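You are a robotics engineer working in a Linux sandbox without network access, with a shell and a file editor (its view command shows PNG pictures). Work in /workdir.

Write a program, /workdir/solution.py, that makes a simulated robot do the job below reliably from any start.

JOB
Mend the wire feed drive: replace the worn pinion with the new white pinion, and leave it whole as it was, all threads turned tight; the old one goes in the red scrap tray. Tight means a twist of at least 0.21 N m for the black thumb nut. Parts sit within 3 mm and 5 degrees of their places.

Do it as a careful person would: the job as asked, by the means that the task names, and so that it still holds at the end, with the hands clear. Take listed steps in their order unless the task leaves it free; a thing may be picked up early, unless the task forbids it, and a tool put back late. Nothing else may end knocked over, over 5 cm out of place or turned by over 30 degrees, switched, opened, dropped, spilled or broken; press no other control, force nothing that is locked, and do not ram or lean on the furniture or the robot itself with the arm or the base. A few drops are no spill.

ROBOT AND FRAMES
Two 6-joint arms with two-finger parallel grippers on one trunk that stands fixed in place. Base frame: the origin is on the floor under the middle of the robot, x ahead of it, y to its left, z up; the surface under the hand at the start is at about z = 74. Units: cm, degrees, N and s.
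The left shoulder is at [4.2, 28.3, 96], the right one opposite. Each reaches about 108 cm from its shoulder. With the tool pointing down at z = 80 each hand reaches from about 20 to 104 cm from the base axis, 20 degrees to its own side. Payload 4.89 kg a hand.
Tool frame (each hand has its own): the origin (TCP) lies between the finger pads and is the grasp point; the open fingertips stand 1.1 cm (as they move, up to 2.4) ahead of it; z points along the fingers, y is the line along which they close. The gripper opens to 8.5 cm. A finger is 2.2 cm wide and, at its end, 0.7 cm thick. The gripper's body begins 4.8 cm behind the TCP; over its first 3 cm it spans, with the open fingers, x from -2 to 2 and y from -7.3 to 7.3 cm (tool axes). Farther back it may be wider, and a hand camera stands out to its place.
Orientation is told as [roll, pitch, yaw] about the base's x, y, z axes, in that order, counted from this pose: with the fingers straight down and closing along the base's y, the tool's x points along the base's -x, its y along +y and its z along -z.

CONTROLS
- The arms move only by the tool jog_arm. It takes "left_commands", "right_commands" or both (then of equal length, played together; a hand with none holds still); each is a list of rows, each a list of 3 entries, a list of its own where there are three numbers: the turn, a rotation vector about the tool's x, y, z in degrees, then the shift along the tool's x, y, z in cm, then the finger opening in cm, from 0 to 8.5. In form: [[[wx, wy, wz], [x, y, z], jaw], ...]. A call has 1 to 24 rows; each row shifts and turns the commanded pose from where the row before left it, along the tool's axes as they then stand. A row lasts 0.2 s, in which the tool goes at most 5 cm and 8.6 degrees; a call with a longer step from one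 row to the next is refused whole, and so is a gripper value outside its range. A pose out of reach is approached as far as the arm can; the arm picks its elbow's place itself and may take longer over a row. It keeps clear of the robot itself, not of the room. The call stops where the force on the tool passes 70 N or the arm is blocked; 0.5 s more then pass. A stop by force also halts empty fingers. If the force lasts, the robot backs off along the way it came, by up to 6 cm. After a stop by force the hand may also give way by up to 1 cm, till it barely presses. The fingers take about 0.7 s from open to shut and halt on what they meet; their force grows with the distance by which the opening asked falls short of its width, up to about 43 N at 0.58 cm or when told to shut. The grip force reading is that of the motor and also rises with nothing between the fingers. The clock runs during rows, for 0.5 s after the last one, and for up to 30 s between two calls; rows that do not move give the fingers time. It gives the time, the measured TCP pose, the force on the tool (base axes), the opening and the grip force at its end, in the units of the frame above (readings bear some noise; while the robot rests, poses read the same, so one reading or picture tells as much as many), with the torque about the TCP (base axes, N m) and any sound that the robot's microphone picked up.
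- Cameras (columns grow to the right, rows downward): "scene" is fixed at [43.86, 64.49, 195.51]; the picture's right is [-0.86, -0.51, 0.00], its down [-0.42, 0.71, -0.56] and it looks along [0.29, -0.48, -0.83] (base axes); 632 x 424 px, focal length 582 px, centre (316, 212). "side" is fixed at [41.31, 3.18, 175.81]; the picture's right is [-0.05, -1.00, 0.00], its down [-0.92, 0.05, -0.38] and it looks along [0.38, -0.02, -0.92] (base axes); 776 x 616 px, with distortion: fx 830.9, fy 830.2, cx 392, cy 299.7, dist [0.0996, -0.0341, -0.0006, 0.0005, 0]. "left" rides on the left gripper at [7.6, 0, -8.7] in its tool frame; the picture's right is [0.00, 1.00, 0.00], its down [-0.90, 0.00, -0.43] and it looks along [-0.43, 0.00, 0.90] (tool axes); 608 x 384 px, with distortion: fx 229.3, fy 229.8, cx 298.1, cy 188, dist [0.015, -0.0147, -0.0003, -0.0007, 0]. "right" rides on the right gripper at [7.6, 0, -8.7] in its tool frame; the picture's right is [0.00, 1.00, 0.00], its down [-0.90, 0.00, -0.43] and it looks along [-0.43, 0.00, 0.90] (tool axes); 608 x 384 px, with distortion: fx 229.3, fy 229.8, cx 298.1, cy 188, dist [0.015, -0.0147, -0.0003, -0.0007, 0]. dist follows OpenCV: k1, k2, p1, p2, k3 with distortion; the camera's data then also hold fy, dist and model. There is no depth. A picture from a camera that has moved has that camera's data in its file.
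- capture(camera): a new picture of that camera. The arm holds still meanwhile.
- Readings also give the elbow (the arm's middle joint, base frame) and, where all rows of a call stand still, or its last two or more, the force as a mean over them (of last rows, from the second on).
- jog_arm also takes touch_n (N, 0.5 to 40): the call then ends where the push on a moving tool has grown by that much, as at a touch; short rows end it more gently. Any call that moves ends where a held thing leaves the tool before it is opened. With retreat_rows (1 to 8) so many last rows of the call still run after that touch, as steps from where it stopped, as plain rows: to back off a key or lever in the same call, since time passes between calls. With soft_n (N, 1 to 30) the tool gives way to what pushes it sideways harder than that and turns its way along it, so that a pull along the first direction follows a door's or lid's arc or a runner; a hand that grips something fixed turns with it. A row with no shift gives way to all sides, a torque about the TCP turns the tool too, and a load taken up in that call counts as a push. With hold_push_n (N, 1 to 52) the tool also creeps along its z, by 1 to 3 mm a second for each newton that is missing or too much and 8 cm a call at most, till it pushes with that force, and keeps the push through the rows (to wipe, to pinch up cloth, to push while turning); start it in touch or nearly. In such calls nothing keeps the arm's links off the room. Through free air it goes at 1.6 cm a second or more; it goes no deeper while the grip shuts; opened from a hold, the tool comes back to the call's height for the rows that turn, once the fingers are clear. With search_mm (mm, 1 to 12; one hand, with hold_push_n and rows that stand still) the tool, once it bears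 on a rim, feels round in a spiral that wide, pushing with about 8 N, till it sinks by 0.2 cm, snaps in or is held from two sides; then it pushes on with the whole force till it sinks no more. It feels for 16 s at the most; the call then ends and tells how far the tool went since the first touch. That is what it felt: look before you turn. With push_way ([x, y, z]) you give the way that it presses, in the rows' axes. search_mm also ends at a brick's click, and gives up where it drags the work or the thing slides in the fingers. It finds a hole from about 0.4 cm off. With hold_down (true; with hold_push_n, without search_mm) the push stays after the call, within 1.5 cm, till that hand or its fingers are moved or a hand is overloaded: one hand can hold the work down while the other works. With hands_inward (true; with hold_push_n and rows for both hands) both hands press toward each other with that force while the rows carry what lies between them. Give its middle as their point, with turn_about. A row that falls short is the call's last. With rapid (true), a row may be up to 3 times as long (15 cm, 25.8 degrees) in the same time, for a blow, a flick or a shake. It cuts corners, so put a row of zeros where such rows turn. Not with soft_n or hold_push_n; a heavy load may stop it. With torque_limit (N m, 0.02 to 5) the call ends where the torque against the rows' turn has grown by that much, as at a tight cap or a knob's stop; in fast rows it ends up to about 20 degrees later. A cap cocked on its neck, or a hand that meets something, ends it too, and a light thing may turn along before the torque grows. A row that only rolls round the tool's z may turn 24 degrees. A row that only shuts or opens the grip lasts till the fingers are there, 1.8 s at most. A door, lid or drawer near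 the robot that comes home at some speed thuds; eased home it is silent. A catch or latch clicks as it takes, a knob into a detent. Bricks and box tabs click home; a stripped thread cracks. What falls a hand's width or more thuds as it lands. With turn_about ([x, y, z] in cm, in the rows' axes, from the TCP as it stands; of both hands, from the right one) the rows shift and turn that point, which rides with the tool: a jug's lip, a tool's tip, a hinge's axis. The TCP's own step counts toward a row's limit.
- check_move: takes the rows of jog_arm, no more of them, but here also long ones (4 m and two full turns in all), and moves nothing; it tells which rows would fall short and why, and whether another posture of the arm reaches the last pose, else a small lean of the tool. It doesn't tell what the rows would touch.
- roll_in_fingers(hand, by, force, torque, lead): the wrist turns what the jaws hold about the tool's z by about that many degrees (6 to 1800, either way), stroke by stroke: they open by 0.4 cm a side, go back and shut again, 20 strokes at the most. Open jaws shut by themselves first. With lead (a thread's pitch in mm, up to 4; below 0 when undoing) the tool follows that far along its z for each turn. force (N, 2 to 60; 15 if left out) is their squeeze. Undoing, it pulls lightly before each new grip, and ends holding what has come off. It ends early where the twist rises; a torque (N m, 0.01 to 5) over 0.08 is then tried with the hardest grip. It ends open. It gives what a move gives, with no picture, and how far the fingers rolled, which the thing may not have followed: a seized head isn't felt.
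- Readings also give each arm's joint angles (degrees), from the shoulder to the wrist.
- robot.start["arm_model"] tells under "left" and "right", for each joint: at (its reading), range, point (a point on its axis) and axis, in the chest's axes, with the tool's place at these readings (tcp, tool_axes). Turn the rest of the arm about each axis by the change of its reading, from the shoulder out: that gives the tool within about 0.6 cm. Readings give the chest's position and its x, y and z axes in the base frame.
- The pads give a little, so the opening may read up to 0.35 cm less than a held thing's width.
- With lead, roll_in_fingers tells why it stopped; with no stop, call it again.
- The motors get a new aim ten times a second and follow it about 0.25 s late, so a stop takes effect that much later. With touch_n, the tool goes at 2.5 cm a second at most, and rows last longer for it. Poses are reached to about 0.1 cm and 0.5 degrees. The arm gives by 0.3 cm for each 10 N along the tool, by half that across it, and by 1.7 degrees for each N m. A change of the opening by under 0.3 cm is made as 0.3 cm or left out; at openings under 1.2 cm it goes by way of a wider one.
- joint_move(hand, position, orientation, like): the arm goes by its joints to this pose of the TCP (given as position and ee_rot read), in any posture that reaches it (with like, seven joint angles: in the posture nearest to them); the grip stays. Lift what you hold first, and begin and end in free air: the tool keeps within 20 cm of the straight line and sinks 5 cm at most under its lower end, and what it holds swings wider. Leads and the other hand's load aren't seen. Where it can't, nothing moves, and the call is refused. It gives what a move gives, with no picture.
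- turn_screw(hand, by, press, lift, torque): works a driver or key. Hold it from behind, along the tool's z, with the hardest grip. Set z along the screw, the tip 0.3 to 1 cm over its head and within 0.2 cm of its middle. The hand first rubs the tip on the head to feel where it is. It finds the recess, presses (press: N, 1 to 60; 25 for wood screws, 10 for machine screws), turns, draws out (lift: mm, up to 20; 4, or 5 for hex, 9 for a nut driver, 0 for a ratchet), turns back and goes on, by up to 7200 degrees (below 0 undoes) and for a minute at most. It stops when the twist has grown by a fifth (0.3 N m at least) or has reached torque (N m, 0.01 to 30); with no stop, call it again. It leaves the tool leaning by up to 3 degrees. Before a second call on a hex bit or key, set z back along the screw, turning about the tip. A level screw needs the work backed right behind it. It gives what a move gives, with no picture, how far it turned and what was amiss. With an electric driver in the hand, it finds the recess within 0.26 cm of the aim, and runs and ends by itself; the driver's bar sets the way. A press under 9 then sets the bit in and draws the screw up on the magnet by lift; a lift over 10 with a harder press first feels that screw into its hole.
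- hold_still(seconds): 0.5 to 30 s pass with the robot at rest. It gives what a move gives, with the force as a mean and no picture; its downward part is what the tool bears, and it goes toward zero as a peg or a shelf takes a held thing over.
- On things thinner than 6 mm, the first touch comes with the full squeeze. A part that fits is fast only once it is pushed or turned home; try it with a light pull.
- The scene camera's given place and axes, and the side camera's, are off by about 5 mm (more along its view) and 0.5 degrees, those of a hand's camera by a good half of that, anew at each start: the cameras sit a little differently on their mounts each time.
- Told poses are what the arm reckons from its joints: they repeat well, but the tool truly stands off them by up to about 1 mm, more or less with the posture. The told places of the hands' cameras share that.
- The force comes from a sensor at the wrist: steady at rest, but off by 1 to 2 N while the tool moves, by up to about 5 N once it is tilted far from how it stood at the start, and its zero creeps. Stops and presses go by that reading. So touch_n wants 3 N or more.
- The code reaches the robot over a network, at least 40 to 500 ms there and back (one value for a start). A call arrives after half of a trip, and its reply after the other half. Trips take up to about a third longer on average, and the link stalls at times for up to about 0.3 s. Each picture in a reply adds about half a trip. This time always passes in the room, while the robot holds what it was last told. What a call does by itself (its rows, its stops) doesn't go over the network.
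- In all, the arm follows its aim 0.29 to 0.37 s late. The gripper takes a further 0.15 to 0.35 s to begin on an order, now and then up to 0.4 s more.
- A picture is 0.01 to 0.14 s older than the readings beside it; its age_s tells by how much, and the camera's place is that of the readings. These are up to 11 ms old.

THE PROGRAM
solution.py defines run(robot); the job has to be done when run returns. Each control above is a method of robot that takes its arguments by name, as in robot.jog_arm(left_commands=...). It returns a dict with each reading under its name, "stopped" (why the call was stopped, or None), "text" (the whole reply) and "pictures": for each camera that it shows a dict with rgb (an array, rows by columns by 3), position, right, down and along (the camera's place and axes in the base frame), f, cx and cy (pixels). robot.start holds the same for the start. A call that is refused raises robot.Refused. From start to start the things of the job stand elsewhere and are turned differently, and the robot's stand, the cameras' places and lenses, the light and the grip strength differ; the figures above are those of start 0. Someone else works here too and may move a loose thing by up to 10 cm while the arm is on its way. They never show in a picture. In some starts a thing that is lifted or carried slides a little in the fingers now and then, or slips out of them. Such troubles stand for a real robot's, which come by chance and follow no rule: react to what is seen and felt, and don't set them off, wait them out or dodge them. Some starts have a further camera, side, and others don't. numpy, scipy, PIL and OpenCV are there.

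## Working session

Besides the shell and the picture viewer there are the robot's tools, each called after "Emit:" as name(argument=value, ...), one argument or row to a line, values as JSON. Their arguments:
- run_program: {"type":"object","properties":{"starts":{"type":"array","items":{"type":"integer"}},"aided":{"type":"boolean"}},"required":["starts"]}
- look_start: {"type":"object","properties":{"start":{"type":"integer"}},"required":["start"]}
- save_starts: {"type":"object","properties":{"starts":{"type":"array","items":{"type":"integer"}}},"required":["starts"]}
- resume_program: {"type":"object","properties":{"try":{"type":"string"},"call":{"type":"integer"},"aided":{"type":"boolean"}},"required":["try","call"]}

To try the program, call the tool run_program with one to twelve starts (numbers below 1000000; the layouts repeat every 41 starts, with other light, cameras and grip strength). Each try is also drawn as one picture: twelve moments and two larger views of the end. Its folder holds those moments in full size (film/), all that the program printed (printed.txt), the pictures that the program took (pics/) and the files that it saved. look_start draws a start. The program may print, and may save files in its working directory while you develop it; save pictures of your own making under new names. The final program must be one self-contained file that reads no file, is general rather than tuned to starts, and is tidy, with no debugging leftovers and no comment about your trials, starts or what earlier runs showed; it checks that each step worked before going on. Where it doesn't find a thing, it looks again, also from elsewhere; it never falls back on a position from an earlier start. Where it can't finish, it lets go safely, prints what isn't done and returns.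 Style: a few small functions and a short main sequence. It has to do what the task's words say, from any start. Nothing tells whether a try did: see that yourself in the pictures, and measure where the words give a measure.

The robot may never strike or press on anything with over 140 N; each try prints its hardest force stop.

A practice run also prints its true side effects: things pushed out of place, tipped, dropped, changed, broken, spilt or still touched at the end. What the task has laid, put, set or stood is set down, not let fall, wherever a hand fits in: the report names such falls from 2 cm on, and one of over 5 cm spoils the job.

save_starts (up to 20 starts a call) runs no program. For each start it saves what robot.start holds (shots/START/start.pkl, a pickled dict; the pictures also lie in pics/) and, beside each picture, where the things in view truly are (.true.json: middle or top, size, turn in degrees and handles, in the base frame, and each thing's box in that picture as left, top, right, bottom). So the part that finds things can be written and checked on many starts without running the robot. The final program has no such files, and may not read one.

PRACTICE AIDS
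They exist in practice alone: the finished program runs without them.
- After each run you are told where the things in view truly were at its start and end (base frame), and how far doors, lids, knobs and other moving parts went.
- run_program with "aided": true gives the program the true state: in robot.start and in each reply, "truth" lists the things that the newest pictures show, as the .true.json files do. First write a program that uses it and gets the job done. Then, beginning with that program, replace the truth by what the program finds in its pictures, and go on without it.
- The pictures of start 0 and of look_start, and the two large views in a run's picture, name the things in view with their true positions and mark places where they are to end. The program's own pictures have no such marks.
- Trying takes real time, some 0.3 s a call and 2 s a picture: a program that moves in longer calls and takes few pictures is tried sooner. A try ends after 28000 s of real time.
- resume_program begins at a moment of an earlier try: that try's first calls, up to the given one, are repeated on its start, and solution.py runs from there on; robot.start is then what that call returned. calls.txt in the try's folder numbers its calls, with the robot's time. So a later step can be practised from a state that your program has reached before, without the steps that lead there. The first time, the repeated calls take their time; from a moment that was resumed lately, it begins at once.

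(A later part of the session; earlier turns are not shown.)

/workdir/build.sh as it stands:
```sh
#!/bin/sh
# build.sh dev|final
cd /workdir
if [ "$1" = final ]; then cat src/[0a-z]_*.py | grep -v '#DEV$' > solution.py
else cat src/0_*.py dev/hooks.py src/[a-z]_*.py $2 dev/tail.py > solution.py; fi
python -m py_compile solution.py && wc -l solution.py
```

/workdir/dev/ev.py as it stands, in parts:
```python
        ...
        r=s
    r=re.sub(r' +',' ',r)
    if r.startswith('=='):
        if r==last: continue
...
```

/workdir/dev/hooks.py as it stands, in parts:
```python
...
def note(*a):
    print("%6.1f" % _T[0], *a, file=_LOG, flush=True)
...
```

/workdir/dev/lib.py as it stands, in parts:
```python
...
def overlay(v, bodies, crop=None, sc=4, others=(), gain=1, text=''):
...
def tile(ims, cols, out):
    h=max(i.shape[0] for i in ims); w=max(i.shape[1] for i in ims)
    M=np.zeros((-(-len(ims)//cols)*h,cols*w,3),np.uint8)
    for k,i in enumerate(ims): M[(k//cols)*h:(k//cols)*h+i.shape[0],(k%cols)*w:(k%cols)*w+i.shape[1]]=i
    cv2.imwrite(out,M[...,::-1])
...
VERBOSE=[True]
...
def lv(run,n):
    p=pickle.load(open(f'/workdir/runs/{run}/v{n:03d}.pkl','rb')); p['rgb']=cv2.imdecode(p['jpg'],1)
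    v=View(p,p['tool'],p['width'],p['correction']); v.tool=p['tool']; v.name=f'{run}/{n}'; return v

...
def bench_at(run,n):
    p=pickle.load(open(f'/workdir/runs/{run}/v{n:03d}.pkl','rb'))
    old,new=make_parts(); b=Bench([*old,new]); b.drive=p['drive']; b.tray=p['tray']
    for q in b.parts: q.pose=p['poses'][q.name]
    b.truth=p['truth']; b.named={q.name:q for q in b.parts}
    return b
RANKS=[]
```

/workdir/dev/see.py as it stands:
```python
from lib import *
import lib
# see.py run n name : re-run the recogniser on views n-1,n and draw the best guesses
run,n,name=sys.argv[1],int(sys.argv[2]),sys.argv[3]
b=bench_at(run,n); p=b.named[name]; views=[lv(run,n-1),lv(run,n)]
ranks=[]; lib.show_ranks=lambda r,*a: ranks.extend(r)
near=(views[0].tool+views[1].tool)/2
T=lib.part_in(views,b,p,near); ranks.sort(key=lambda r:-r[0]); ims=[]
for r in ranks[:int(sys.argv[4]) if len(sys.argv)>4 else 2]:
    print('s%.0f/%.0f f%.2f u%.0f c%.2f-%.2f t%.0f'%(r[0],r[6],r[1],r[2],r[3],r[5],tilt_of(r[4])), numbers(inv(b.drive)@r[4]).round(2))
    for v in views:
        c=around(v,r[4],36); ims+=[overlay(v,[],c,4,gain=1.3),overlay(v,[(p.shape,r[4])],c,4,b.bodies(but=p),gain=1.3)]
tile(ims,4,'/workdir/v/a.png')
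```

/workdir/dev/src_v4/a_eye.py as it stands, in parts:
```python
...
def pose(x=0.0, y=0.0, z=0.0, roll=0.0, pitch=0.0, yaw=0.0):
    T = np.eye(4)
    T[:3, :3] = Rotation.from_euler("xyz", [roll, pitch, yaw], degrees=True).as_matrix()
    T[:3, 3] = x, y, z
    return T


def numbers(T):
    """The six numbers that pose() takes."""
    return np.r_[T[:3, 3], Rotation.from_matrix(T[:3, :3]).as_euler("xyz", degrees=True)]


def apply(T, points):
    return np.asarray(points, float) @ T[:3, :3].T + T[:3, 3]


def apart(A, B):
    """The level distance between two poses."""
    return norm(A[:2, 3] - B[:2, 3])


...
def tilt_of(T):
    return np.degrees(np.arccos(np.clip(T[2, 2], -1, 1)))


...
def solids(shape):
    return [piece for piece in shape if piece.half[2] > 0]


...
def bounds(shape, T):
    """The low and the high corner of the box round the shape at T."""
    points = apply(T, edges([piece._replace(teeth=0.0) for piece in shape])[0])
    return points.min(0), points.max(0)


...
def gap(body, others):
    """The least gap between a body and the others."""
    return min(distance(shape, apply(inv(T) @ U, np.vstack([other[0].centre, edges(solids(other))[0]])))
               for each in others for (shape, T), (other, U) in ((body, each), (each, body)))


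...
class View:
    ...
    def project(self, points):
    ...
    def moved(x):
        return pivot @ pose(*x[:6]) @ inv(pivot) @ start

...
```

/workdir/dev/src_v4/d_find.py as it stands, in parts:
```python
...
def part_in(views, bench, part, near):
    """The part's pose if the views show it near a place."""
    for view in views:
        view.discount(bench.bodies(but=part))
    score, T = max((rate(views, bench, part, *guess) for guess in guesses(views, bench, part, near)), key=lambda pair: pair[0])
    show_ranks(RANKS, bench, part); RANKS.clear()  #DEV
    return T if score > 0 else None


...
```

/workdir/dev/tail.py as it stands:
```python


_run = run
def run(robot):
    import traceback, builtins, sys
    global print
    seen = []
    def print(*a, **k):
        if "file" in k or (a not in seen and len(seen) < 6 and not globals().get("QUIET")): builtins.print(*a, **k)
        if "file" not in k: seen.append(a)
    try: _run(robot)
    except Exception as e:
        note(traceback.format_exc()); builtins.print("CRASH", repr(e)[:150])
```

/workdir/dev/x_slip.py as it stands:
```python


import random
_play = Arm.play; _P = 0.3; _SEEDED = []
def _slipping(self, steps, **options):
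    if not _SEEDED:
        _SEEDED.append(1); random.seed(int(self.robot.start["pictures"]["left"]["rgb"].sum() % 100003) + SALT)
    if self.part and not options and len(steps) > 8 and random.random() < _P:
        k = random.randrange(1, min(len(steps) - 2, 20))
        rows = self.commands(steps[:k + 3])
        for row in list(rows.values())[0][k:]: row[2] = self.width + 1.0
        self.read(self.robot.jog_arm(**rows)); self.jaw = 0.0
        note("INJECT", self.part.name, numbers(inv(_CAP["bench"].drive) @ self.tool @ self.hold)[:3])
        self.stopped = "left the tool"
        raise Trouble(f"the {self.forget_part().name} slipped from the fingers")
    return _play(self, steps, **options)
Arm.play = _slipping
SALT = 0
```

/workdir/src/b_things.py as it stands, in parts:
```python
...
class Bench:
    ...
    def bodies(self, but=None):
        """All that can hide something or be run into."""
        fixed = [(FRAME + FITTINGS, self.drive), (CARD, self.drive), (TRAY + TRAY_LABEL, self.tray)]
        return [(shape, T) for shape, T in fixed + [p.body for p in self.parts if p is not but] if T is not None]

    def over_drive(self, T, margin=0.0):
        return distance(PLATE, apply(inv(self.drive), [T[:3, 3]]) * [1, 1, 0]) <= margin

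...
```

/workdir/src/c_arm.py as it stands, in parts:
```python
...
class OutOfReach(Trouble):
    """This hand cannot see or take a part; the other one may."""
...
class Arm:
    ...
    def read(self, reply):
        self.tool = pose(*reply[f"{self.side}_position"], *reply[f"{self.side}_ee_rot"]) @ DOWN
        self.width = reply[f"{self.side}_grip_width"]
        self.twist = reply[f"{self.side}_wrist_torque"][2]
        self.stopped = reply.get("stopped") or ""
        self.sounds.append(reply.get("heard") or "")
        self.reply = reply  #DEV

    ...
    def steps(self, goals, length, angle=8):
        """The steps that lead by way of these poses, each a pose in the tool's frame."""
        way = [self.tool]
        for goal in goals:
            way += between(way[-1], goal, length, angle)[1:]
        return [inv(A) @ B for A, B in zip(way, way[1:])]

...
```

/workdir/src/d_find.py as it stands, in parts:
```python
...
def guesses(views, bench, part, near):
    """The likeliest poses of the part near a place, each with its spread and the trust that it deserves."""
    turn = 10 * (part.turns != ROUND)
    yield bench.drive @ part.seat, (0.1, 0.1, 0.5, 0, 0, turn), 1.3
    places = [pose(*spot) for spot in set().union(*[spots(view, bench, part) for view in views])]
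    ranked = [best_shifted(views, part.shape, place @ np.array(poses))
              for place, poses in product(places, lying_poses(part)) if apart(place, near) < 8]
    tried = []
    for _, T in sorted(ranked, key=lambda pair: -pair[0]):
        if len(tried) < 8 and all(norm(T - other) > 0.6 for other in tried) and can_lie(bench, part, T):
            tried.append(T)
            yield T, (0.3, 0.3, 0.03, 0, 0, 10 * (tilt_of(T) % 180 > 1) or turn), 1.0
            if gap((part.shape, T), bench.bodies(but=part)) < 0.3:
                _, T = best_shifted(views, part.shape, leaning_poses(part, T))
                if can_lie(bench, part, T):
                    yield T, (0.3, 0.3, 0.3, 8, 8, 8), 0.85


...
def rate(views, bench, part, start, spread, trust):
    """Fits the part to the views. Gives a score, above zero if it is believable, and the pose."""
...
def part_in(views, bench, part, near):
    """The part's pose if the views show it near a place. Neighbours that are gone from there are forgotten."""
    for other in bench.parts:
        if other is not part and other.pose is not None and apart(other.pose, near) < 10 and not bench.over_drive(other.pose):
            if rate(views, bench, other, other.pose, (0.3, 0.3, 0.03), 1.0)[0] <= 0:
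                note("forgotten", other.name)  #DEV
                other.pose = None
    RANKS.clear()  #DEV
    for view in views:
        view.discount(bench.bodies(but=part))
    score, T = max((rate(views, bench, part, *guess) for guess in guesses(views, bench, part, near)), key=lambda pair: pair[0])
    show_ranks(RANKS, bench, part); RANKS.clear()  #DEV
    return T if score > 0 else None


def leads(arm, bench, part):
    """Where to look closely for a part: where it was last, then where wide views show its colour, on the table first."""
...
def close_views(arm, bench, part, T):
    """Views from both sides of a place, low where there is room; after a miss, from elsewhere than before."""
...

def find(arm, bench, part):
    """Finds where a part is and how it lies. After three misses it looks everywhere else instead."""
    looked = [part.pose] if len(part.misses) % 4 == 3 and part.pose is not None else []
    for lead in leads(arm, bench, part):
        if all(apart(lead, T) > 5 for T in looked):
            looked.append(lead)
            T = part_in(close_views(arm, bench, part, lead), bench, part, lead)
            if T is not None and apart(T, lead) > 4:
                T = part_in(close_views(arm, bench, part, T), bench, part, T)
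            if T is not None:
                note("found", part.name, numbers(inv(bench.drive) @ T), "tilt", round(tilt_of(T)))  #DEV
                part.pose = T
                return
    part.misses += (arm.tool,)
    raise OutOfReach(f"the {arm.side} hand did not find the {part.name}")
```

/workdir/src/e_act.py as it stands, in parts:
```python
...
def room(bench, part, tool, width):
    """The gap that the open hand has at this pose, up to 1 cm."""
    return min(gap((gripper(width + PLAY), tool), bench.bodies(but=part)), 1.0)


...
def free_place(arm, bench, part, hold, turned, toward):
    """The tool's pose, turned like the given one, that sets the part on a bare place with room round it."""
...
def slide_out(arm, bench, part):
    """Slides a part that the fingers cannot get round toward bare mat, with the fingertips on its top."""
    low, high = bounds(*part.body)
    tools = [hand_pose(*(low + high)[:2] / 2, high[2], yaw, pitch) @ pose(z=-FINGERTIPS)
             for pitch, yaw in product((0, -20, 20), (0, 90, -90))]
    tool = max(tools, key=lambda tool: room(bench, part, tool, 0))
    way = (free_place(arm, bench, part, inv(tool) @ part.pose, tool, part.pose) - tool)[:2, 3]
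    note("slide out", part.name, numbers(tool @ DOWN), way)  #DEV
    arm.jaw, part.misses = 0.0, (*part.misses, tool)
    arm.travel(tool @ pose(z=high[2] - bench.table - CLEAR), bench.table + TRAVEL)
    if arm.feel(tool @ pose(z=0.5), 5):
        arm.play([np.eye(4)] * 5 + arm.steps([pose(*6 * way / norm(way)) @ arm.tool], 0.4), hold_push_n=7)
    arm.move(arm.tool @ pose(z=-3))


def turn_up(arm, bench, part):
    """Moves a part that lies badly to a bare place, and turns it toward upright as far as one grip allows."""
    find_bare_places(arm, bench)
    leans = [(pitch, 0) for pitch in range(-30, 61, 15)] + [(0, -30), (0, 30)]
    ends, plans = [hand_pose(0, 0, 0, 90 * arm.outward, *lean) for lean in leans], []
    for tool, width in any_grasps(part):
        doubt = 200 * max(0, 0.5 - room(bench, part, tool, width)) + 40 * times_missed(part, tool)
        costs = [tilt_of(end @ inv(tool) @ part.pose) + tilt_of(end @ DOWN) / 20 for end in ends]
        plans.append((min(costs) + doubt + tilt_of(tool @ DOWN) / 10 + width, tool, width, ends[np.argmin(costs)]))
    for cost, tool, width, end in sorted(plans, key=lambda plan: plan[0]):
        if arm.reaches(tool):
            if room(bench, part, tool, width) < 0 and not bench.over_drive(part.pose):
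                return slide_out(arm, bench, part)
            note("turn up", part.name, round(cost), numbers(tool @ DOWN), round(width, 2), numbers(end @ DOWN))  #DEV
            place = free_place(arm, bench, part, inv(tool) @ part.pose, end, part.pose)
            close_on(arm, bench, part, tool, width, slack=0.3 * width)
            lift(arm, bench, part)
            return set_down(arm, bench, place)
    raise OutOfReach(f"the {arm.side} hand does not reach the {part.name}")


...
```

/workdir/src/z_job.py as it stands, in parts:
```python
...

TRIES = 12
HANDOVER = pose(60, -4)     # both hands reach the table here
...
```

```bash
cd /workdir; python dev/ev.py 023_start211 | grep -v unreach | cut -c1-140
```

```text
0 == find_drive []
5 drive_in [(311, array([66.88, 5.22, 74.15, 0. , 0. , -0.2 ]))]
23 calibrate [67.09 5.09 74. 0. 0. -0.2 ] [-0.03 0.06 0.24 0. -0.18 -0.08] 1826.775510152239 2358.7023378450162
32 calibrate [67.09 5.09 74.06 0. 0. -0.2 ] [-0.03 0.08 0.19 -0. -0.18 -0.08] 1825.7548034149947 2358.7112359371317
35 == find_tray []
42 tray [ 70.28 -27.5 74.06 0. 0. 0.21]
59 calibrate [ 70. -27.04 74.06 0. 0. 0.16] [ 0.21 0.07 -0.29 0.59 0.17 -0.05] 557.4435509693993 830.0476713933924
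59 == take_off ['right thumb nut']
155 unscrewed 2162.5033161246038
161 v11 TROUBLE the right thumb nut slipped from the fingers [-12.87 1.34 7.1 0.1 0.1 49. ]
170 v13 found right thumb nut (-10.2,0.4,0.0) tilt 0 s77 f0.90 n34 c0.89 | true (-10.3,0.4,0.7) 0
170 == take_off ['left thumb nut']
260 unscrewed 2162.398429183736
282 v16 found left thumb nut (-19.8,4.0,0.0) tilt 0 s93 f0.80 n38 c0.92 | true (-19.9,3.9,0.7) 0
282 == take_off ['bearing bar']
322 v19 found bearing bar (-27.9,3.9,-0.0) tilt 0 s343 f0.91 n178 c0.92 | true (-28.0,3.8,0.4) 0
322 == take_off ['right feed roller']
369 v22 found right feed roller (-14.0,10.0,0.0) tilt 0 s183 f0.69 n100 c0.77 | true (-14.0,9.9,1.1) 0
369 == take_off ['left feed roller']
412 v25 found left feed roller (-20.0,-6.0,0.0) tilt 0 s194 f0.71 n105 c0.80 | true (-20.1,-6.1,1.1) 0
412 == take_off ['wire guide']
442 set down wire guide height 0.43
451 v28 found wire guide (-20.0,15.9,-0.0) tilt 0 s156 f0.84 n74 c0.87 | true (-20.6,15.8,1.0) 0
451 == take_off ['cap']
491 v31 found cap (-28.0,-8.0,-0.0) tilt 0 s47 f0.70 n18 c0.98 | true (-28.1,-8.1,0.5) 0
491 == take_off ['worn pinion']
530 v34 found worn pinion (-13.9,-12.0,0.0) tilt 0 s58 f0.58 n23 c0.88 | true (-14.0,-12.1,0.8) 0
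530 == put_on ['white pinion']
543 v38 found white pinion (8.6,12.7,-0.0) tilt 0 s70 f0.79 n27 c0.97 | true (8.5,12.6,0.8) 0
581 insert white pinion (np.float64(0.0), np.float64(0.0)) height -0.0 
591 v40 found white pinion (0.0,0.0,7.1) tilt 0 s49 f0.67 n5 c0.86 | true (-0.1,-0.1,7.9) 0
591 == put_on ['cap']
609 v42 found cap (-28.0,-8.0,-0.0) tilt 0 s50 f0.72 n20 c0.97 | true (-28.1,-8.1,0.5) 0
628 insert cap (np.float64(0.0), np.float64(0.0)) height 0.19 
630 cap ['', '', 'snap'] 0.0461341263793571
639 v44 found cap (-0.0,0.0,9.1) tilt 0 s43 f0.76 n-1 c0.94 | true (-0.1,-0.1,9.5) 0
639 == put_on ['wire guide']
646 v46 found wire guide (-20.0,15.9,0.0) tilt 0 s156 f0.84 n75 c0.89 | true (-20.6,15.8,1.0) 0
666 insert wire guide (np.float64(0.0), np.float64(0.0)) height 0.04 
674 v48 found wire guide (3.4,0.0,8.0) tilt 0 s130 f0.83 n25 c0.83 | true (2.7,-0.1,9.0) 0
674 == put_on ['left feed roller']
681 v50 found left feed roller (-20.0,-6.0,0.0) tilt 0 s183 f0.70 n98 c0.79 | true (-20.1,-6.1,1.1) 0
706 insert left feed roller (np.float64(0.0), np.float64(0.0)) height 0.02 
715 v52 found left feed roller (0.0,3.2,8.0) tilt 0 s121 f0.70 n36 c0.94 | true (-0.1,3.1,9.0) 0
715 == put_on ['right feed roller']
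738 v54 found right feed roller (-14.0,9.9,0.0) tilt 0 s204 f0.73 n109 c0.78 | true (-14.0,9.9,1.1) 0
763 insert right feed roller (np.float64(0.0), np.float64(0.0)) height 0.04 
772 v56 found right feed roller (0.0,-3.2,7.9) tilt 0 s109 f0.68 n31 c0.94 | true (-0.1,-3.3,9.0) 0
772 == put_on ['bearing bar']
794 v58 found bearing bar (-27.9,3.9,0.0) tilt 0 s350 f0.91 n182 c0.92 | true (-28.0,3.8,0.4) 0
815 v58 TROUBLE the bearing bar slipped from the fingers [-19.88 2.72 7.02 0.1 -0.1 89.6 ]
826 forgotten left thumb nut
826 v60 found bearing bar (-19.9,3.8,0.0) tilt 0 s111 f0.38 n94 c0.97 | true (-20.2,3.6,1.1) 146
845 v60 TROUBLE the fingers met something over the bearing bar [-19.88 3.77 3.78 -0.4 0.1 74.1 ]
855 v62 found bearing bar (-19.7,3.7,0.0) tilt 0 s98 f0.41 n74 c0.99 | true (-20.2,3.6,1.1) 147
874 v62 TROUBLE the fingers met something over the bearing bar [ -19.63 3.68 3.77 0.4 0. -106.1 ]
885 v64 found bearing bar (-20.1,3.8,-0.0) tilt 0 s82 f0.43 n69 c0.87 | true (-20.2,3.6,1.1) 148
898 turn up bearing bar 43 [47.01 9. 76.64 0. 0. 73.52] 3.0 [ 0. 0. 0. 0. 0. 90.]
906 v65 TROUBLE the fingers met something over the bearing bar [-20.06 3.84 3.77 -0.2 0. 73.7 ]
932 v70 found bearing bar (-20.5,3.8,-0.0) tilt 0 s320 f0.86 n167 c0.92 | true (-20.6,3.7,0.4) 180
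943 turn up bearing bar 43 [ 46.56 9. 76.63 0. 0. -106.91] 3.0 [ 0. 0. 0. 0. 0. 90.]
952 v71 TROUBLE the fingers met something over the bearing bar [ -20.5 3.87 3.8 0.1 0. -107. ]
963 v73 found bearing bar (-20.5,3.8,-0.0) tilt 0 s324 f0.90 n174 c0.91 | true (-20.6,3.7,0.4) 180
975 turn up bearing bar 83 [ 46.57 8.99 76.63 0. 0. -106.88] 3.0 [ 0. 0. 0. 0. 0. 90.]
983 v74 TROUBLE the fingers met something over the bearing bar [ -20.39 3.86 3.78 0.2 0. -106.5 ]
994 v76 found bearing bar (-20.5,3.8,-0.0) tilt 0 s259 f0.89 n139 c0.90 | true (-20.6,3.7,0.4) 180
1006 turn up bearing bar 83 [46.58 8.98 76.64 0. 0. 73.36] 3.0 [ 0. 0. 0. 0. 0. 90.]
1013 v77 TROUBLE the fingers met something over the bearing bar [-20.48 3.83 3.77 -0.4 0.1 73.6 ]
1024 v79 found bearing bar (-20.5,3.9,-0.0) tilt 0 s323 f0.88 n166 c0.93 | true (-20.6,3.7,0.4) 180
1035 turn up bearing bar 123 [46.58 9.02 76.63 0. 0. 73.04] 3.0 [ 0. 0. 0. 0. 0. 90.]
1043 v80 TROUBLE the fingers met something over the bearing bar [-20.46 3.82 3.77 -0.5 0. 73.2 ]
1068 v85 found bearing bar (-20.5,3.8,-0.0) tilt 0 s328 f0.91 n175 c0.91 | true (-20.6,3.7,0.4) 180
1079 turn up bearing bar 123 [ 46.56 8.98 76.63 0. 0. -106.88] 3.0 [ 0. 0. 0. 0. 0. 90.]
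1102 set down bearing bar height 0.57
1113 v88 found bearing bar (-25.9,6.0,0.0) tilt 0 s351 f0.92 n181 c0.91 | true (-26.0,6.0,0.4) 180
1140 insert bearing bar (np.float64(0.0), np.float64(0.0)) height 0.03 
1149 v90 found bearing bar (0.0,-0.1,10.4) tilt 0 s237 f0.78 n39 c0.94 | true (-0.1,-0.2,10.8) 180
1149 == put_on ['left thumb nut']
1158 v93 found left thumb nut (-16.1,3.0,-0.0) tilt 0 s85 f0.73 n37 c0.92 | true (-16.2,3.0,0.7) 0
1175 insert left thumb nut (np.float64(0.0), np.float64(0.0)) height 0.77 
1304 v95 found left thumb nut (-0.0,3.2,11.4) tilt 0 s67 f0.63 n15 c0.96 | true (-0.1,3.1,12.1) 0
1304 == put_on ['right thumb nut']
1315 v97 found right thumb nut (-10.2,0.5,0.0) tilt 0 s68 f0.86 n26 c0.90 | true (-10.3,0.4,0.7) 0
1330 insert right thumb nut (np.float64(0.0), np.float64(0.0)) height 0.75 
1461 v99 found right thumb nut (-0.0,-3.2,11.4) tilt 0 s51 f0.58 n10 c0.96 | true (-0.1,-3.3,12.1) 0
1461 == scrap ['worn pinion']
1474 tray [ 69.71 -27.19 74.06 0. 0. 0.51]
1481 v102 found worn pinion (-14.0,-12.0,0.0) tilt 0 s66 f0.62 n29 c0.81 | true (-14.0,-12.1,0.8) 0
1509 tray [ 69.82 -27.18 74.06 0. 0. 0.17]
1515 v105 found worn pinion (2.8,-32.4,0.4) tilt 0 s65 f0.59 n29 c0.97 | true (2.6,-32.5,1.2) 0
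1526 END 0
```

```bash
cd /workdir/dev; cat > t21.py <<'E'
from lib import *
ims=[]
for n,xy in ((57,(-27.9,3.9)),(58,(-27.9,3.9)),(87,(-25.9,6)),(88,(-25.9,6)),(59,(-20,3.7)),(60,(-20,3.7)),(72,(-20.5,3.7)),(73,(-20.5,3.7))):
    b=bench_at('023_start211',n); v=lv('023_start211',n)
    c=v.project(apply(b.drive,[[*xy,1]]))[0].astype(int); 
    ims.append(overlay(v,[],(max(c[0]-100,0),max(c[1]-50,0),c[0]+100,c[1]+50),3,gain=1.2,text=str(n)))
tile(ims,2,'/workdir/v/a.png')
E
python t21.py
```

```text
(no output)
```

View /workdir/v/a.png

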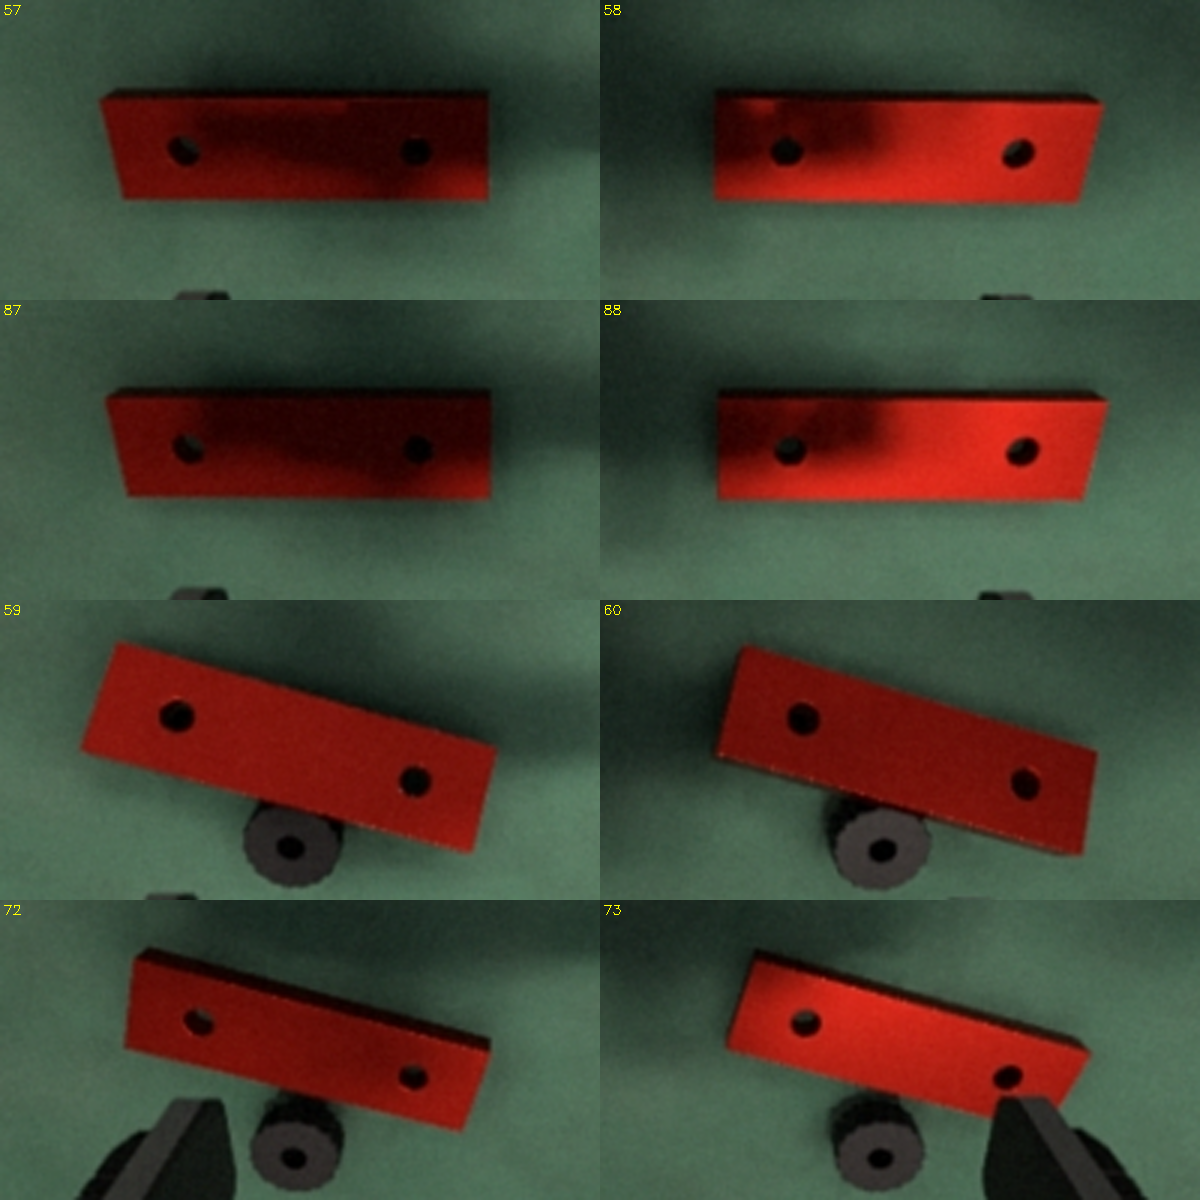

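```bash
cd /workdir; python - <<'E'
def sub(p,a,b):
    s=open(p).read(); assert s.count(a)==1,(p,a,s.count(a)); open(p,'w').write(s.replace(a,b))
sub('src/d_find.py','''    """The part's pose if the views show it near a place. Neighbours that are gone from there are forgotten."""
    for other in bench.parts:
        if other is not part and other.pose is not None and apart(other.pose, near) < 10 and not bench.over_drive(other.pose):
            if rate(views, bench, other, other.pose, (0.3, 0.3, 0.03), 1.0)[0] <= 0:
                note("forgotten", other.name)  #DEV
                other.pose = None
    RANKS.clear()  #DEV
''','''    """The part's pose if the views show it near a place."""
    RANKS.clear()  #DEV
''')
s=open('src/d_find.py').read()
i=s.index('def find(arm, bench, part):')
s=s[:i]+'''def inspect(arm, bench, part, near):
    """Looks closely for a part near a place, and for neighbours that have moved. Tells whether it is there."""
    views = close_views(arm, bench, part, near)
    for other in bench.parts:
        if other is not part and other.pose is not None and apart(other.pose, near) < 10 and not bench.over_drive(other.pose):
            if rate(views, bench, other, other.pose, (0.3, 0.3, 0.03), 1.0)[0] <= 0:
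                note("forgotten", other.name)  #DEV
                other.pose = None
    T = part_in(views, bench, part, near)
    if T is None:
        return False
    part.pose = T
    for other in bench.parts:
        if other.pose is None and not bench.over_drive(T):
            other.pose = part_in(views, bench, other, T)
            if other.pose is not None: note("also", other.name, numbers(inv(bench.drive) @ other.pose))  #DEV
    return True


def find(arm, bench, part):
    """Finds where a part is and how it lies. After four misses it looks everywhere else instead."""
    looked = [part.pose] if len(part.misses) % 5 == 4 and part.pose is not None else []
    for lead in leads(arm, bench, part):
        if all(apart(lead, T) > 5 for T in looked):
            looked.append(lead)
            if inspect(arm, bench, part, lead) and (apart(part.pose, lead) < 4 or inspect(arm, bench, part, part.pose)):
                note("found", part.name, numbers(inv(bench.drive) @ part.pose), "tilt", round(tilt_of(part.pose)))  #DEV
                return
    part.misses += (arm.tool,)
    raise OutOfReach(f"the {arm.side} hand did not find the {part.name}")


'''
open('src/d_find.py','w').write(s)
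sub('src/d_find.py','''            if gap((part.shape, T), bench.bodies(but=part)) < 0.3:
''','''            if len(tried) == 1 or gap((part.shape, T), bench.bodies(but=part)) < 0.3:
''')
sub('src/e_act.py','''    way = (free_place(arm, bench, part, inv(tool) @ part.pose, tool, part.pose) - tool)[:2, 3]
''','''    way = (free_place(arm, bench, part, inv(tool) @ part.pose, tool, part.pose) - tool)[:2, 3]
    slide = pose(*5 * way / norm(way))
''')
sub('src/e_act.py','''arm.steps([pose(*6 * way / norm(way)) @ arm.tool], 0.4), hold_push_n=7)
''','''arm.steps([slide @ arm.tool], 0.4), hold_push_n=7)
        part.pose = slide @ part.pose
''')
sub('src/e_act.py','''            if room(bench, part, tool, width) < 0 and not bench.over_drive(part.pose):
''','''            is_stuck = room(bench, part, tool, width) < 0 or len(part.misses) % 5 == 2
            if is_stuck and not bench.over_drive(part.pose):
''')
sub('src/z_job.py','TRIES = 12','TRIES = 20')
E
cat dev/bench1.py; cat dev/neg.py
```

```text
from t8 import *
import t8, lib, time
from multiprocessing import Pool
cases=pickle.load(open('/workdir/dev/cases.pkl','rb'))
def centre_of(part,T):
    lo,hi=bounds(solids(part.shape),np.eye(4)); return apply(T,(lo+hi)/2)
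def one(k):
    run,n,name,pair,t=cases[k]
    b=bench_at(run,n); p=b.named[name]
    views=[lv(run,n-1),lv(run,n)] if pair else [lv(run,n)]
    vis=any(v.shows(np.array([t['centre']]),[]).all() for v in views)
    ranks=[]
    lib.show_ranks=lambda r,*a: ranks.extend(r)
    near=(views[0].tool+views[-1].tool)/2
    t0=time.time(); T=lib.part_in(views,b,p,near); dt=time.time()-t0
    ranks.sort(key=lambda r:-r[0])
    def err(T): return norm(centre_of(p,T)-t['centre']), abs(tilt_of(T)-t['tilt'])
    def good(T):
        e,a=err(T)
        if not pair: return e<2
        return e<0.45 and (a<10 or name=='bearing bar' and a>170)
    res='none' if T is None else 'ok' if good(T) else 'WRONG'
    right=next((r for r in ranks if good(r[4])),None); wrong=next((r for r in ranks if not good(r[4])),None)
    f=lambda r: '-' if r is None else 's%.0f/%.0f f%.2f u%.0f c%.2f-%.2f t%.0f e%.2f'%(r[0],r[6],r[1],r[2],r[3],r[5],tilt_of(r[4]),err(r[4])[0])
    return k,res,vis,dt,f(right),f(wrong),(right[0] if right else None),(wrong[0] if wrong else None),[(good(r[4]),err(r[4])[0],*r) for r in ranks]
if __name__=='__main__':
    sel=[k for k,c in enumerate(cases) if eval(sys.argv[1],dict(run=c[0],n=c[1],name=c[2],pair=c[3],tilt=c[4]['tilt'],k=k))]
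    with Pool(2) as P: R=P.map(one,sel,1)
    pickle.dump(R,open('/workdir/dev/last.pkl','wb'))
    from collections import Counter
    for k,res,vis,dt,a,b,sa,sb,_ in R:
        run,n,name,pair,t=cases[k]
        if vis and (res!='ok' or len(sys.argv)>2 or (pair and sb is not None and sb>0.85*sa)): print(k,run[9:],n,name,'pair' if pair else 'wide','t',t['tilt'],res,'| R',a,'| W',b)
    print(Counter((r[1],bool(cases[r[0]][3])) for r in R if r[2]), 'time mean %.1f max %.1f'%(np.mean([r[3] for r in R]),max(r[3] for r in R)))
from lib import *
import lib, re, time, random, warnings
warnings.simplefilter('ignore')
from multiprocessing import Pool
def pairs(run):
    n=0; out=[]
    for l in open(f'/workdir/runs/{run}/log.txt'):
        m=re.search(r' view (\d+)',l)
        if m: n=int(m[1])
        elif ' guess ' in l and n not in out: out.append(n)
    return out
def aniso(views,part,T,others):
    F=np.zeros((2,2)); S=np.zeros((2,2))
    for v in views:
        pts,px,nr,ln=v.outline(part.shape,T,others)
        if len(pts):
            miss,cl=v.match(px,nr,2); w=ln*cl*np.exp(-(miss/1.2)**2)
            F+=(nr.T*w)@nr; S+=(nr.T*ln)@nr
    return np.linalg.eigvals(np.linalg.solve(S+1e-6*np.eye(2),F)).real.min()
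def one(c):
    run,n,name=c
    b=bench_at(run,n); p=b.named[name]; views=[lv(run,n-1),lv(run,n)]
    ranks=[]; lib.show_ranks=lambda r,*a: ranks.extend(r)
    near=(views[0].tool+views[1].tool)/2
    T=lib.part_in(views,b,p,near); ranks.sort(key=lambda r:-r[0])
    ranks=[r for r in ranks if r[3]>0.4]
    return c,[(r,aniso(views,p,r[4],b.bodies(but=p)),numbers(inv(b.drive)@r[4])) for r in ranks[:3]]
def cases(runs,neg=True):
    out=[]
    for run in runs:
        for n in pairs(run):
            b=bench_at(run,n); p=pickle.load(open(f'/workdir/runs/{run}/v{n:03d}.pkl','rb')); q=pickle.load(open(f'/workdir/runs/{run}/v{n-1:03d}.pkl','rb'))
            near=(p['tool']+q['tool'])/2
            for part in b.parts:
                T=part.pose
                if part.name=='white pinion' and (T is None or run in('016_start97','016_start93')):
                    T=pose(*dict(s97=(78.5,-4.5),s93=(87.1,18.1),s105=(89.8,25.9),s111=(74,7.4))['s'+run.split('start')[1]])
                if part.name=='white pinion' and any(t['name']==part.name and np.hypot(*(np.array(t['centre'][:2])-near[:2,3]))<11 for t in b.truth): continue
                if part.name.startswith('left'): continue
                if apart(T,near)>12 and not b.over_drive(T) or part.name=='white pinion' and not b.over_drive(T): out.append((run,n,part.name,b.over_drive(near,6)))
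    return out
if __name__=='__main__':
    C=cases(['016_start105','016_start111','016_start97','016_start93']); random.seed(0)
    C=[c[:3] for c in C if random.random()<(1 if c[2]=='white pinion' and c[3] else .5 if c[3] else .15)]
    print(len(C))
    with Pool(2) as P: R=P.map(one,C,1)
    pickle.dump(R,open('/workdir/dev/neg.pkl','wb'))
    for c,rs in R:
        if rs and rs[0][0][0]>-3:
            r,a,x=rs[0]; print(c,'s%.0f/%.0f f%.2f weak %.2f u%.0f c%.2f-%.2f t%.0f'%(r[0],r[6],r[1],a,r[2],r[3],r[5],tilt_of(r[4])),x[:3].round(1))
```

```bash
cd /workdir/dev; cat > bench2.py <<'E'
from lib import *
import lib,re,warnings,random,time
warnings.simplefilter('ignore')
from multiprocessing import Pool
from collections import Counter
def pairs(run):
    n=0; out=[]; hot=0
    for l in open(f'/workdir/runs/{run}/log.txt'):
        m=re.search(r' view (\d+)',l)
        if m: n=int(m[1]); continue
        if 'TROUBLE' in l or 'turn up' in l: hot=3
        m=re.search(r'guess (?!truth)(.*?) score',l)
        if m and (not out or out[-1][1]!=n): out.append((run,n,m[1],hot>0)); hot-=1
    return out[:50]
def centre_of(part,T):
    lo,hi=bounds(solids(part.shape),np.eye(4)); return apply(T,(lo+hi)/2)
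def truths(b,q): return [t for t in b.truth or [] if 'tilt' in t and (t['name']==q.name if 'pinion' in q.name else t['name'].endswith(q.name.split()[-1]))]
def judge(b,q):
    tr=truths(b,q); c=centre_of(q,q.pose)
    if not tr: return 'unlisted',0,0,0
    t=min(tr,key=lambda t:norm(c-t['centre'])); e=norm(c-t['centre']); a=abs(tilt_of(q.pose)-t['tilt'])
    if q.name=='bearing bar': a=min(a,abs(180-tilt_of(q.pose)-t['tilt']))
    return 'ok' if e<0.5 and a<(10 if t['tilt']%180 else 1) else 'WRONG',round(e,2),round(tilt_of(q.pose)),t['tilt']
def one(a):
    run,n,name,hot=a; lib.VERBOSE[0]=False; lib.show_ranks=lambda *a:None
    b=bench_at(run,n); views=[lv(run,n-1),lv(run,n)]; near=(views[0].tool+views[1].tool)/2; p=b.named[name]
    lib.close_views=lambda *a: views; before={q.name:q.pose for q in b.parts}; t0=time.time()
    ok=lib.inspect(None,b,p,near); out=[]
    if ok: out.append((run,n,name,'main',*judge(b,p)))
    else:
        twins=[q.pose for q in b.parts if q is not p and q.colour==p.colour and q.pose is not None]
        there=[t for t in truths(b,p) if np.hypot(*(t['centre'][:2]-near[:2,3]))<5 and all(np.hypot(*(t['centre'][:2]-T[:2,3]))>1.5 for T in twins)]
        out.append((run,n,name,'main','MISSED' if there else 'absent',0,0,there[0]['tilt'] if there else 0))
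    for q in b.parts:
        if q is not p and q.pose is not before[q.name]: out.append((run,n,q.name,'also',*(judge(b,q) if q.pose is not None else ('forgot',0,0,0))))
    return out,time.time()-t0
if __name__=='__main__':
    runs=sorted(r for r in os.listdir('/workdir/runs') if r[:3] in sys.argv[1].split(','))
    random.seed(0); C=[c for c in sum(map(pairs,runs),[]) if c[3] or random.random()<float(sys.argv[2])]
    with Pool(2) as P: R=P.map(one,C,1)
    print('time',np.mean([r[1] for r in R]),max(r[1] for r in R)); R=sum([r[0] for r in R],[])
    for r in R:
        if r[4] not in('ok','absent'): print(*r)
    print(Counter(r[3:5] for r in R))
E
time timeout 570 python bench2.py 017,018,019,023 0.25
```

```text
real	9m30.005s
user	0m0.444s
sys	0m0.047s
```

```bash
cd /workdir/dev; pkill -f bench2.py; (time python bench2.py 017,018,019,023 0.15) > bench2.out 2>&1; cat bench2.out
```

```text
Still running in the background as job /tmp/bash_jobs.1000/f42ff70cf007 (pid 7114).
```

```bash
cd /workdir/dev; cat bench2.out
```

```text
time 4.296545127034188 14.936253547668457
017_start110 71 left feed roller main WRONG 0.1 2 0
017_start118 73 worn pinion main WRONG 0.28 2 0
018_start17 70 worn pinion main WRONG 0.35 3 0
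019_start200 66 white pinion main WRONG 20.01 130 115
019_start200 70 white pinion main WRONG 19.84 131 115
019_start200 132 worn pinion main WRONG 0.2 2 0
019_start201 22 left thumb nut also forgot 0 0 0
019_start201 57 left thumb nut also forgot 0 0 0
019_start201 83 left thumb nut also forgot 0 0 0
019_start201 114 worn pinion main WRONG 0.23 3 0
019_start201 118 worn pinion main WRONG 0.16 179 180
019_start201 126 worn pinion main WRONG 0.21 2 0
019_start202 88 worn pinion main WRONG 0.32 6 0
019_start206 96 right thumb nut also forgot 0 0 0
019_start206 113 right thumb nut also forgot 0 0 0
019_start206 116 left feed roller main WRONG 1.07 68 106
019_start208 13 right thumb nut main WRONG 0.07 0 180
019_start208 24 white pinion also WRONG 0.8 180 0
019_start208 62 right thumb nut also WRONG 0.05 0 180
019_start208 65 right thumb nut also forgot 0 0 0
019_start208 68 right thumb nut also forgot 0 0 0
019_start208 71 worn pinion also forgot 0 0 0
019_start208 110 right thumb nut also forgot 0 0 0
019_start208 113 right thumb nut also forgot 0 0 0
023_start211 60 bearing bar main WRONG 0.15 20 146
023_start211 64 bearing bar main WRONG 1.12 19 148
023_start211 88 left thumb nut also WRONG 0.75 126 0
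Counter({('main', 'ok'): 273, ('main', 'absent'): 33, ('also', 'ok'): 18, ('main', 'WRONG'): 14, ('also', 'forgot'): 10, ('also', 'WRONG'): 3})

real	11m43.108s
user	23m4.436s
sys	0m0.914s
```

```bash
cd /workdir; python - <<'E'
def sub(p,a,b):
    s=open(p).read(); assert s.count(a)==1,(p,a,s.count(a)); open(p,'w').write(s.replace(a,b))
sub('src/d_find.py','if len(tried) == 1 or gap(','if gap(')
E
python dev/ev.py 019_start200 | grep -n "white" | cut -c1-150; cd dev; python see.py 019_start200 66 'white pinion' 2 2>/dev/null
```

```text
38:520 == put_on ['white pinion']
39:529 v44 found white pinion (-2.2,18.6,0.0) tilt 0 s82 f0.81 n32 c0.96 | true (-2.2,18.6,1.0) 0
40:539 INJECT white pinion [ 0. 0.02 12.53]
41:539 v44 TROUBLE the white pinion slipped from the fingers [-0.01 0. 15.85 -0.2 -0.1 89.94]
42:567 v49 found white pinion (-14.9,10.1,1.6) tilt 114 s51 f0.80 n9 c0.99 | true (-14.6,10.9,1.3) 115
43:572 turn up white pinion 184 [ 72.56 20.95 76.76 0. -30. -112.96] 2.84 [ 0. 0. 0. -0. 60. 90.]
44:580 v50 TROUBLE the fingers met something over the white pinion [ -14.01 11.97 4.92 -0.1 -29.9 -112.96]
45:590 v52 found white pinion (-14.8,10.1,1.6) tilt 114 s54 f0.74 n9 c0.97 | true (-14.6,10.9,1.3) 115
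46:595 turn up white pinion 215 [72.6 20.96 76.77 0. 30. 67.23] 2.84 [ 0. 0. 0. -0. -30. 90.]
47:602 v53 TROUBLE the fingers met something over the white pinion [-14.04 11.97 4.9 0.1 30. 67.54]
48:611 v55 found white pinion (-14.8,10.1,1.6) tilt 114 s50 f0.74 n7 c0.97 | true (-14.6,10.9,1.3) 115
49:617 turn up white pinion 221 [ 72.61 20.93 76.77 0. -30. -112.63] 2.84 [ 0. 0. 0. -0. 60. 90.]
50:625 v56 TROUBLE the fingers met something over the white pinion [ -14.07 11.94 4.91 0.3 -30.3 -112.76]
51:726 v78 found white pinion (-0.1,-3.2,9.4) tilt 112 s2 f0.49 n-1 c0.88 | true (-14.6,10.9,1.3) 115
52:737 turn up white pinion 127 [86.18 6.85 84.58 0. 0. 83.06] 2.63 [ 0. 0. 0. 30. 0. 90.]
58:748 v79 TROUBLE the fingers missed the white pinion [-0.11 -3.3 10.78 -1.2 -0.1 83.54]
59:773 v84 found white pinion (-14.9,10.0,1.6) tilt 114 s58 f0.73 n12 c0.94 | true (-14.6,10.9,1.3) 115
60:780 turn up white pinion 245 [72.58 20.91 76.77 0. 30. 67.13] 2.84 [ 0. 0. 0. -0. -30. 90.]
61:787 v85 TROUBLE the fingers met something over the white pinion [-14.05 12.01 4.91 -0.2 30. 67.14]
62:796 v87 found white pinion (-14.8,9.9,1.6) tilt 114 s50 f0.75 n7 c0.97 | true (-14.6,10.8,1.3) 115
63:802 turn up white pinion 240 [ 72.23 19.8 76.77 0. 30. -112.59] 2.84 [ 0. 0. 0. -0. 60. 90.]
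64:813 INJECT white pinion [-20.53 14.5 6.07]
65:813 v88 TROUBLE the white pinion slipped from the fingers [-19.8 14.46 7.45 0.1 45.8 -3.16]
66:832 v92 found white pinion (-27.7,16.0,0.0) tilt 0 s91 f0.74 n34 c0.92 | true (-27.8,16.0,1.0) 0
67:853 insert white pinion (0, 0) height -0.01 
68:862 v94 found white pinion (0.1,0.0,7.1) tilt 0 s69 f0.78 n7 c0.75 | true (-0.1,0.0,8.1) 0
s4/49 f0.43 u2 c0.96-0.57 t130 [  4.27   6.43   9.04 177.83  50.36   0.25]
s-6/32 f0.46 u-3 c0.77-0.92 t79 [  4.36   2.64   9.3   69.04  58.3  157.02]
```

View /workdir/v/a.png

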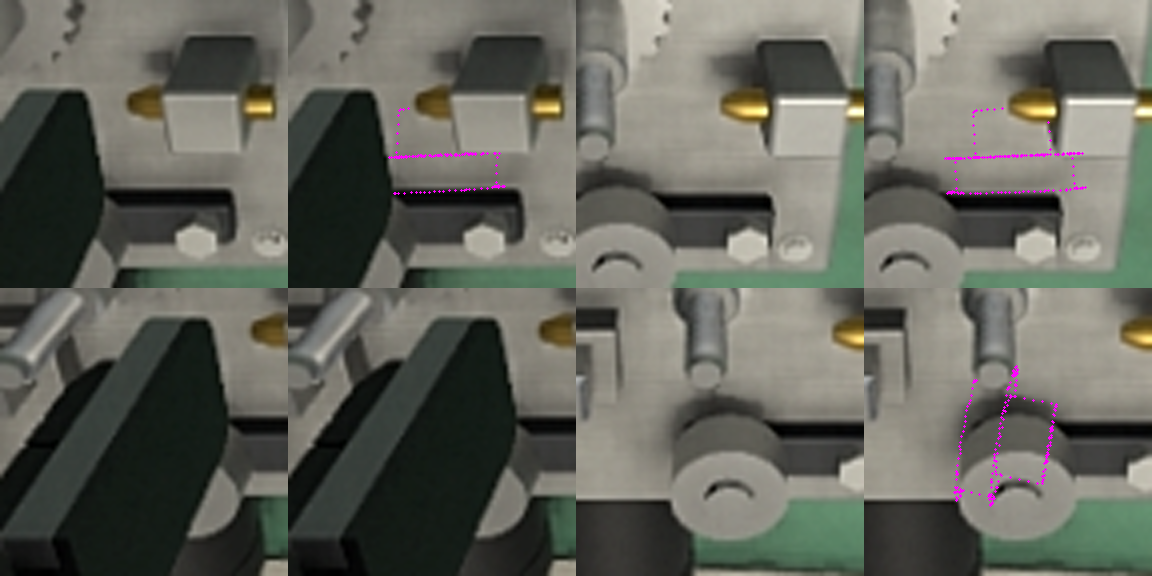

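```bash
cd /workdir; sed -i 's/np.float64//' dev/ev.py; python - <<'E'
p='dev/ev.py'; s=open(p).read()
s=s.replace("    r=re.sub(r' +',' ',r)\n","    r=re.sub(r' +',' ',r).replace('np.float64','')\n    if r.startswith('insert') and '(0.0), (0.0)' in r and float(r.split('height')[1].split()[0])<1.1: continue\n    if r.startswith('unreach'): continue\n")
open(p,'w').write(s)
E
cat > dev/tr.py <<'E'
import sys,subprocess,re
# only the troubled stretches of the runs
for run in sys.argv[1:]:
    L=subprocess.run(['python','/workdir/dev/ev.py',run],capture_output=True,text=True).stdout.splitlines()
    print('#####',run); hot=0
    for l in L:
        if 'INJECT' in l: continue
        if re.search('TROUBLE|turn up|slide|END|Trace|Error|insert|forgotten|hand_over',l): hot=2
        elif 'found' not in l: continue
        if hot>0:
            l=re.sub(r'(TROUBLE) the (.*?) \[.*',r'!\2',l).replace('slipped from the fingers','slipped').replace('found ','')
            l=re.sub(r'(turn up|slide out) .*? (\d+ )?\[.*',r'\1 \2',l); l=re.sub(r' n-?\d+ c[\d.]+','',l)
            print(l[:120]); hot-=1
E
./build.sh dev dev/x_slip.py
```

```text
1228 solution.py
```

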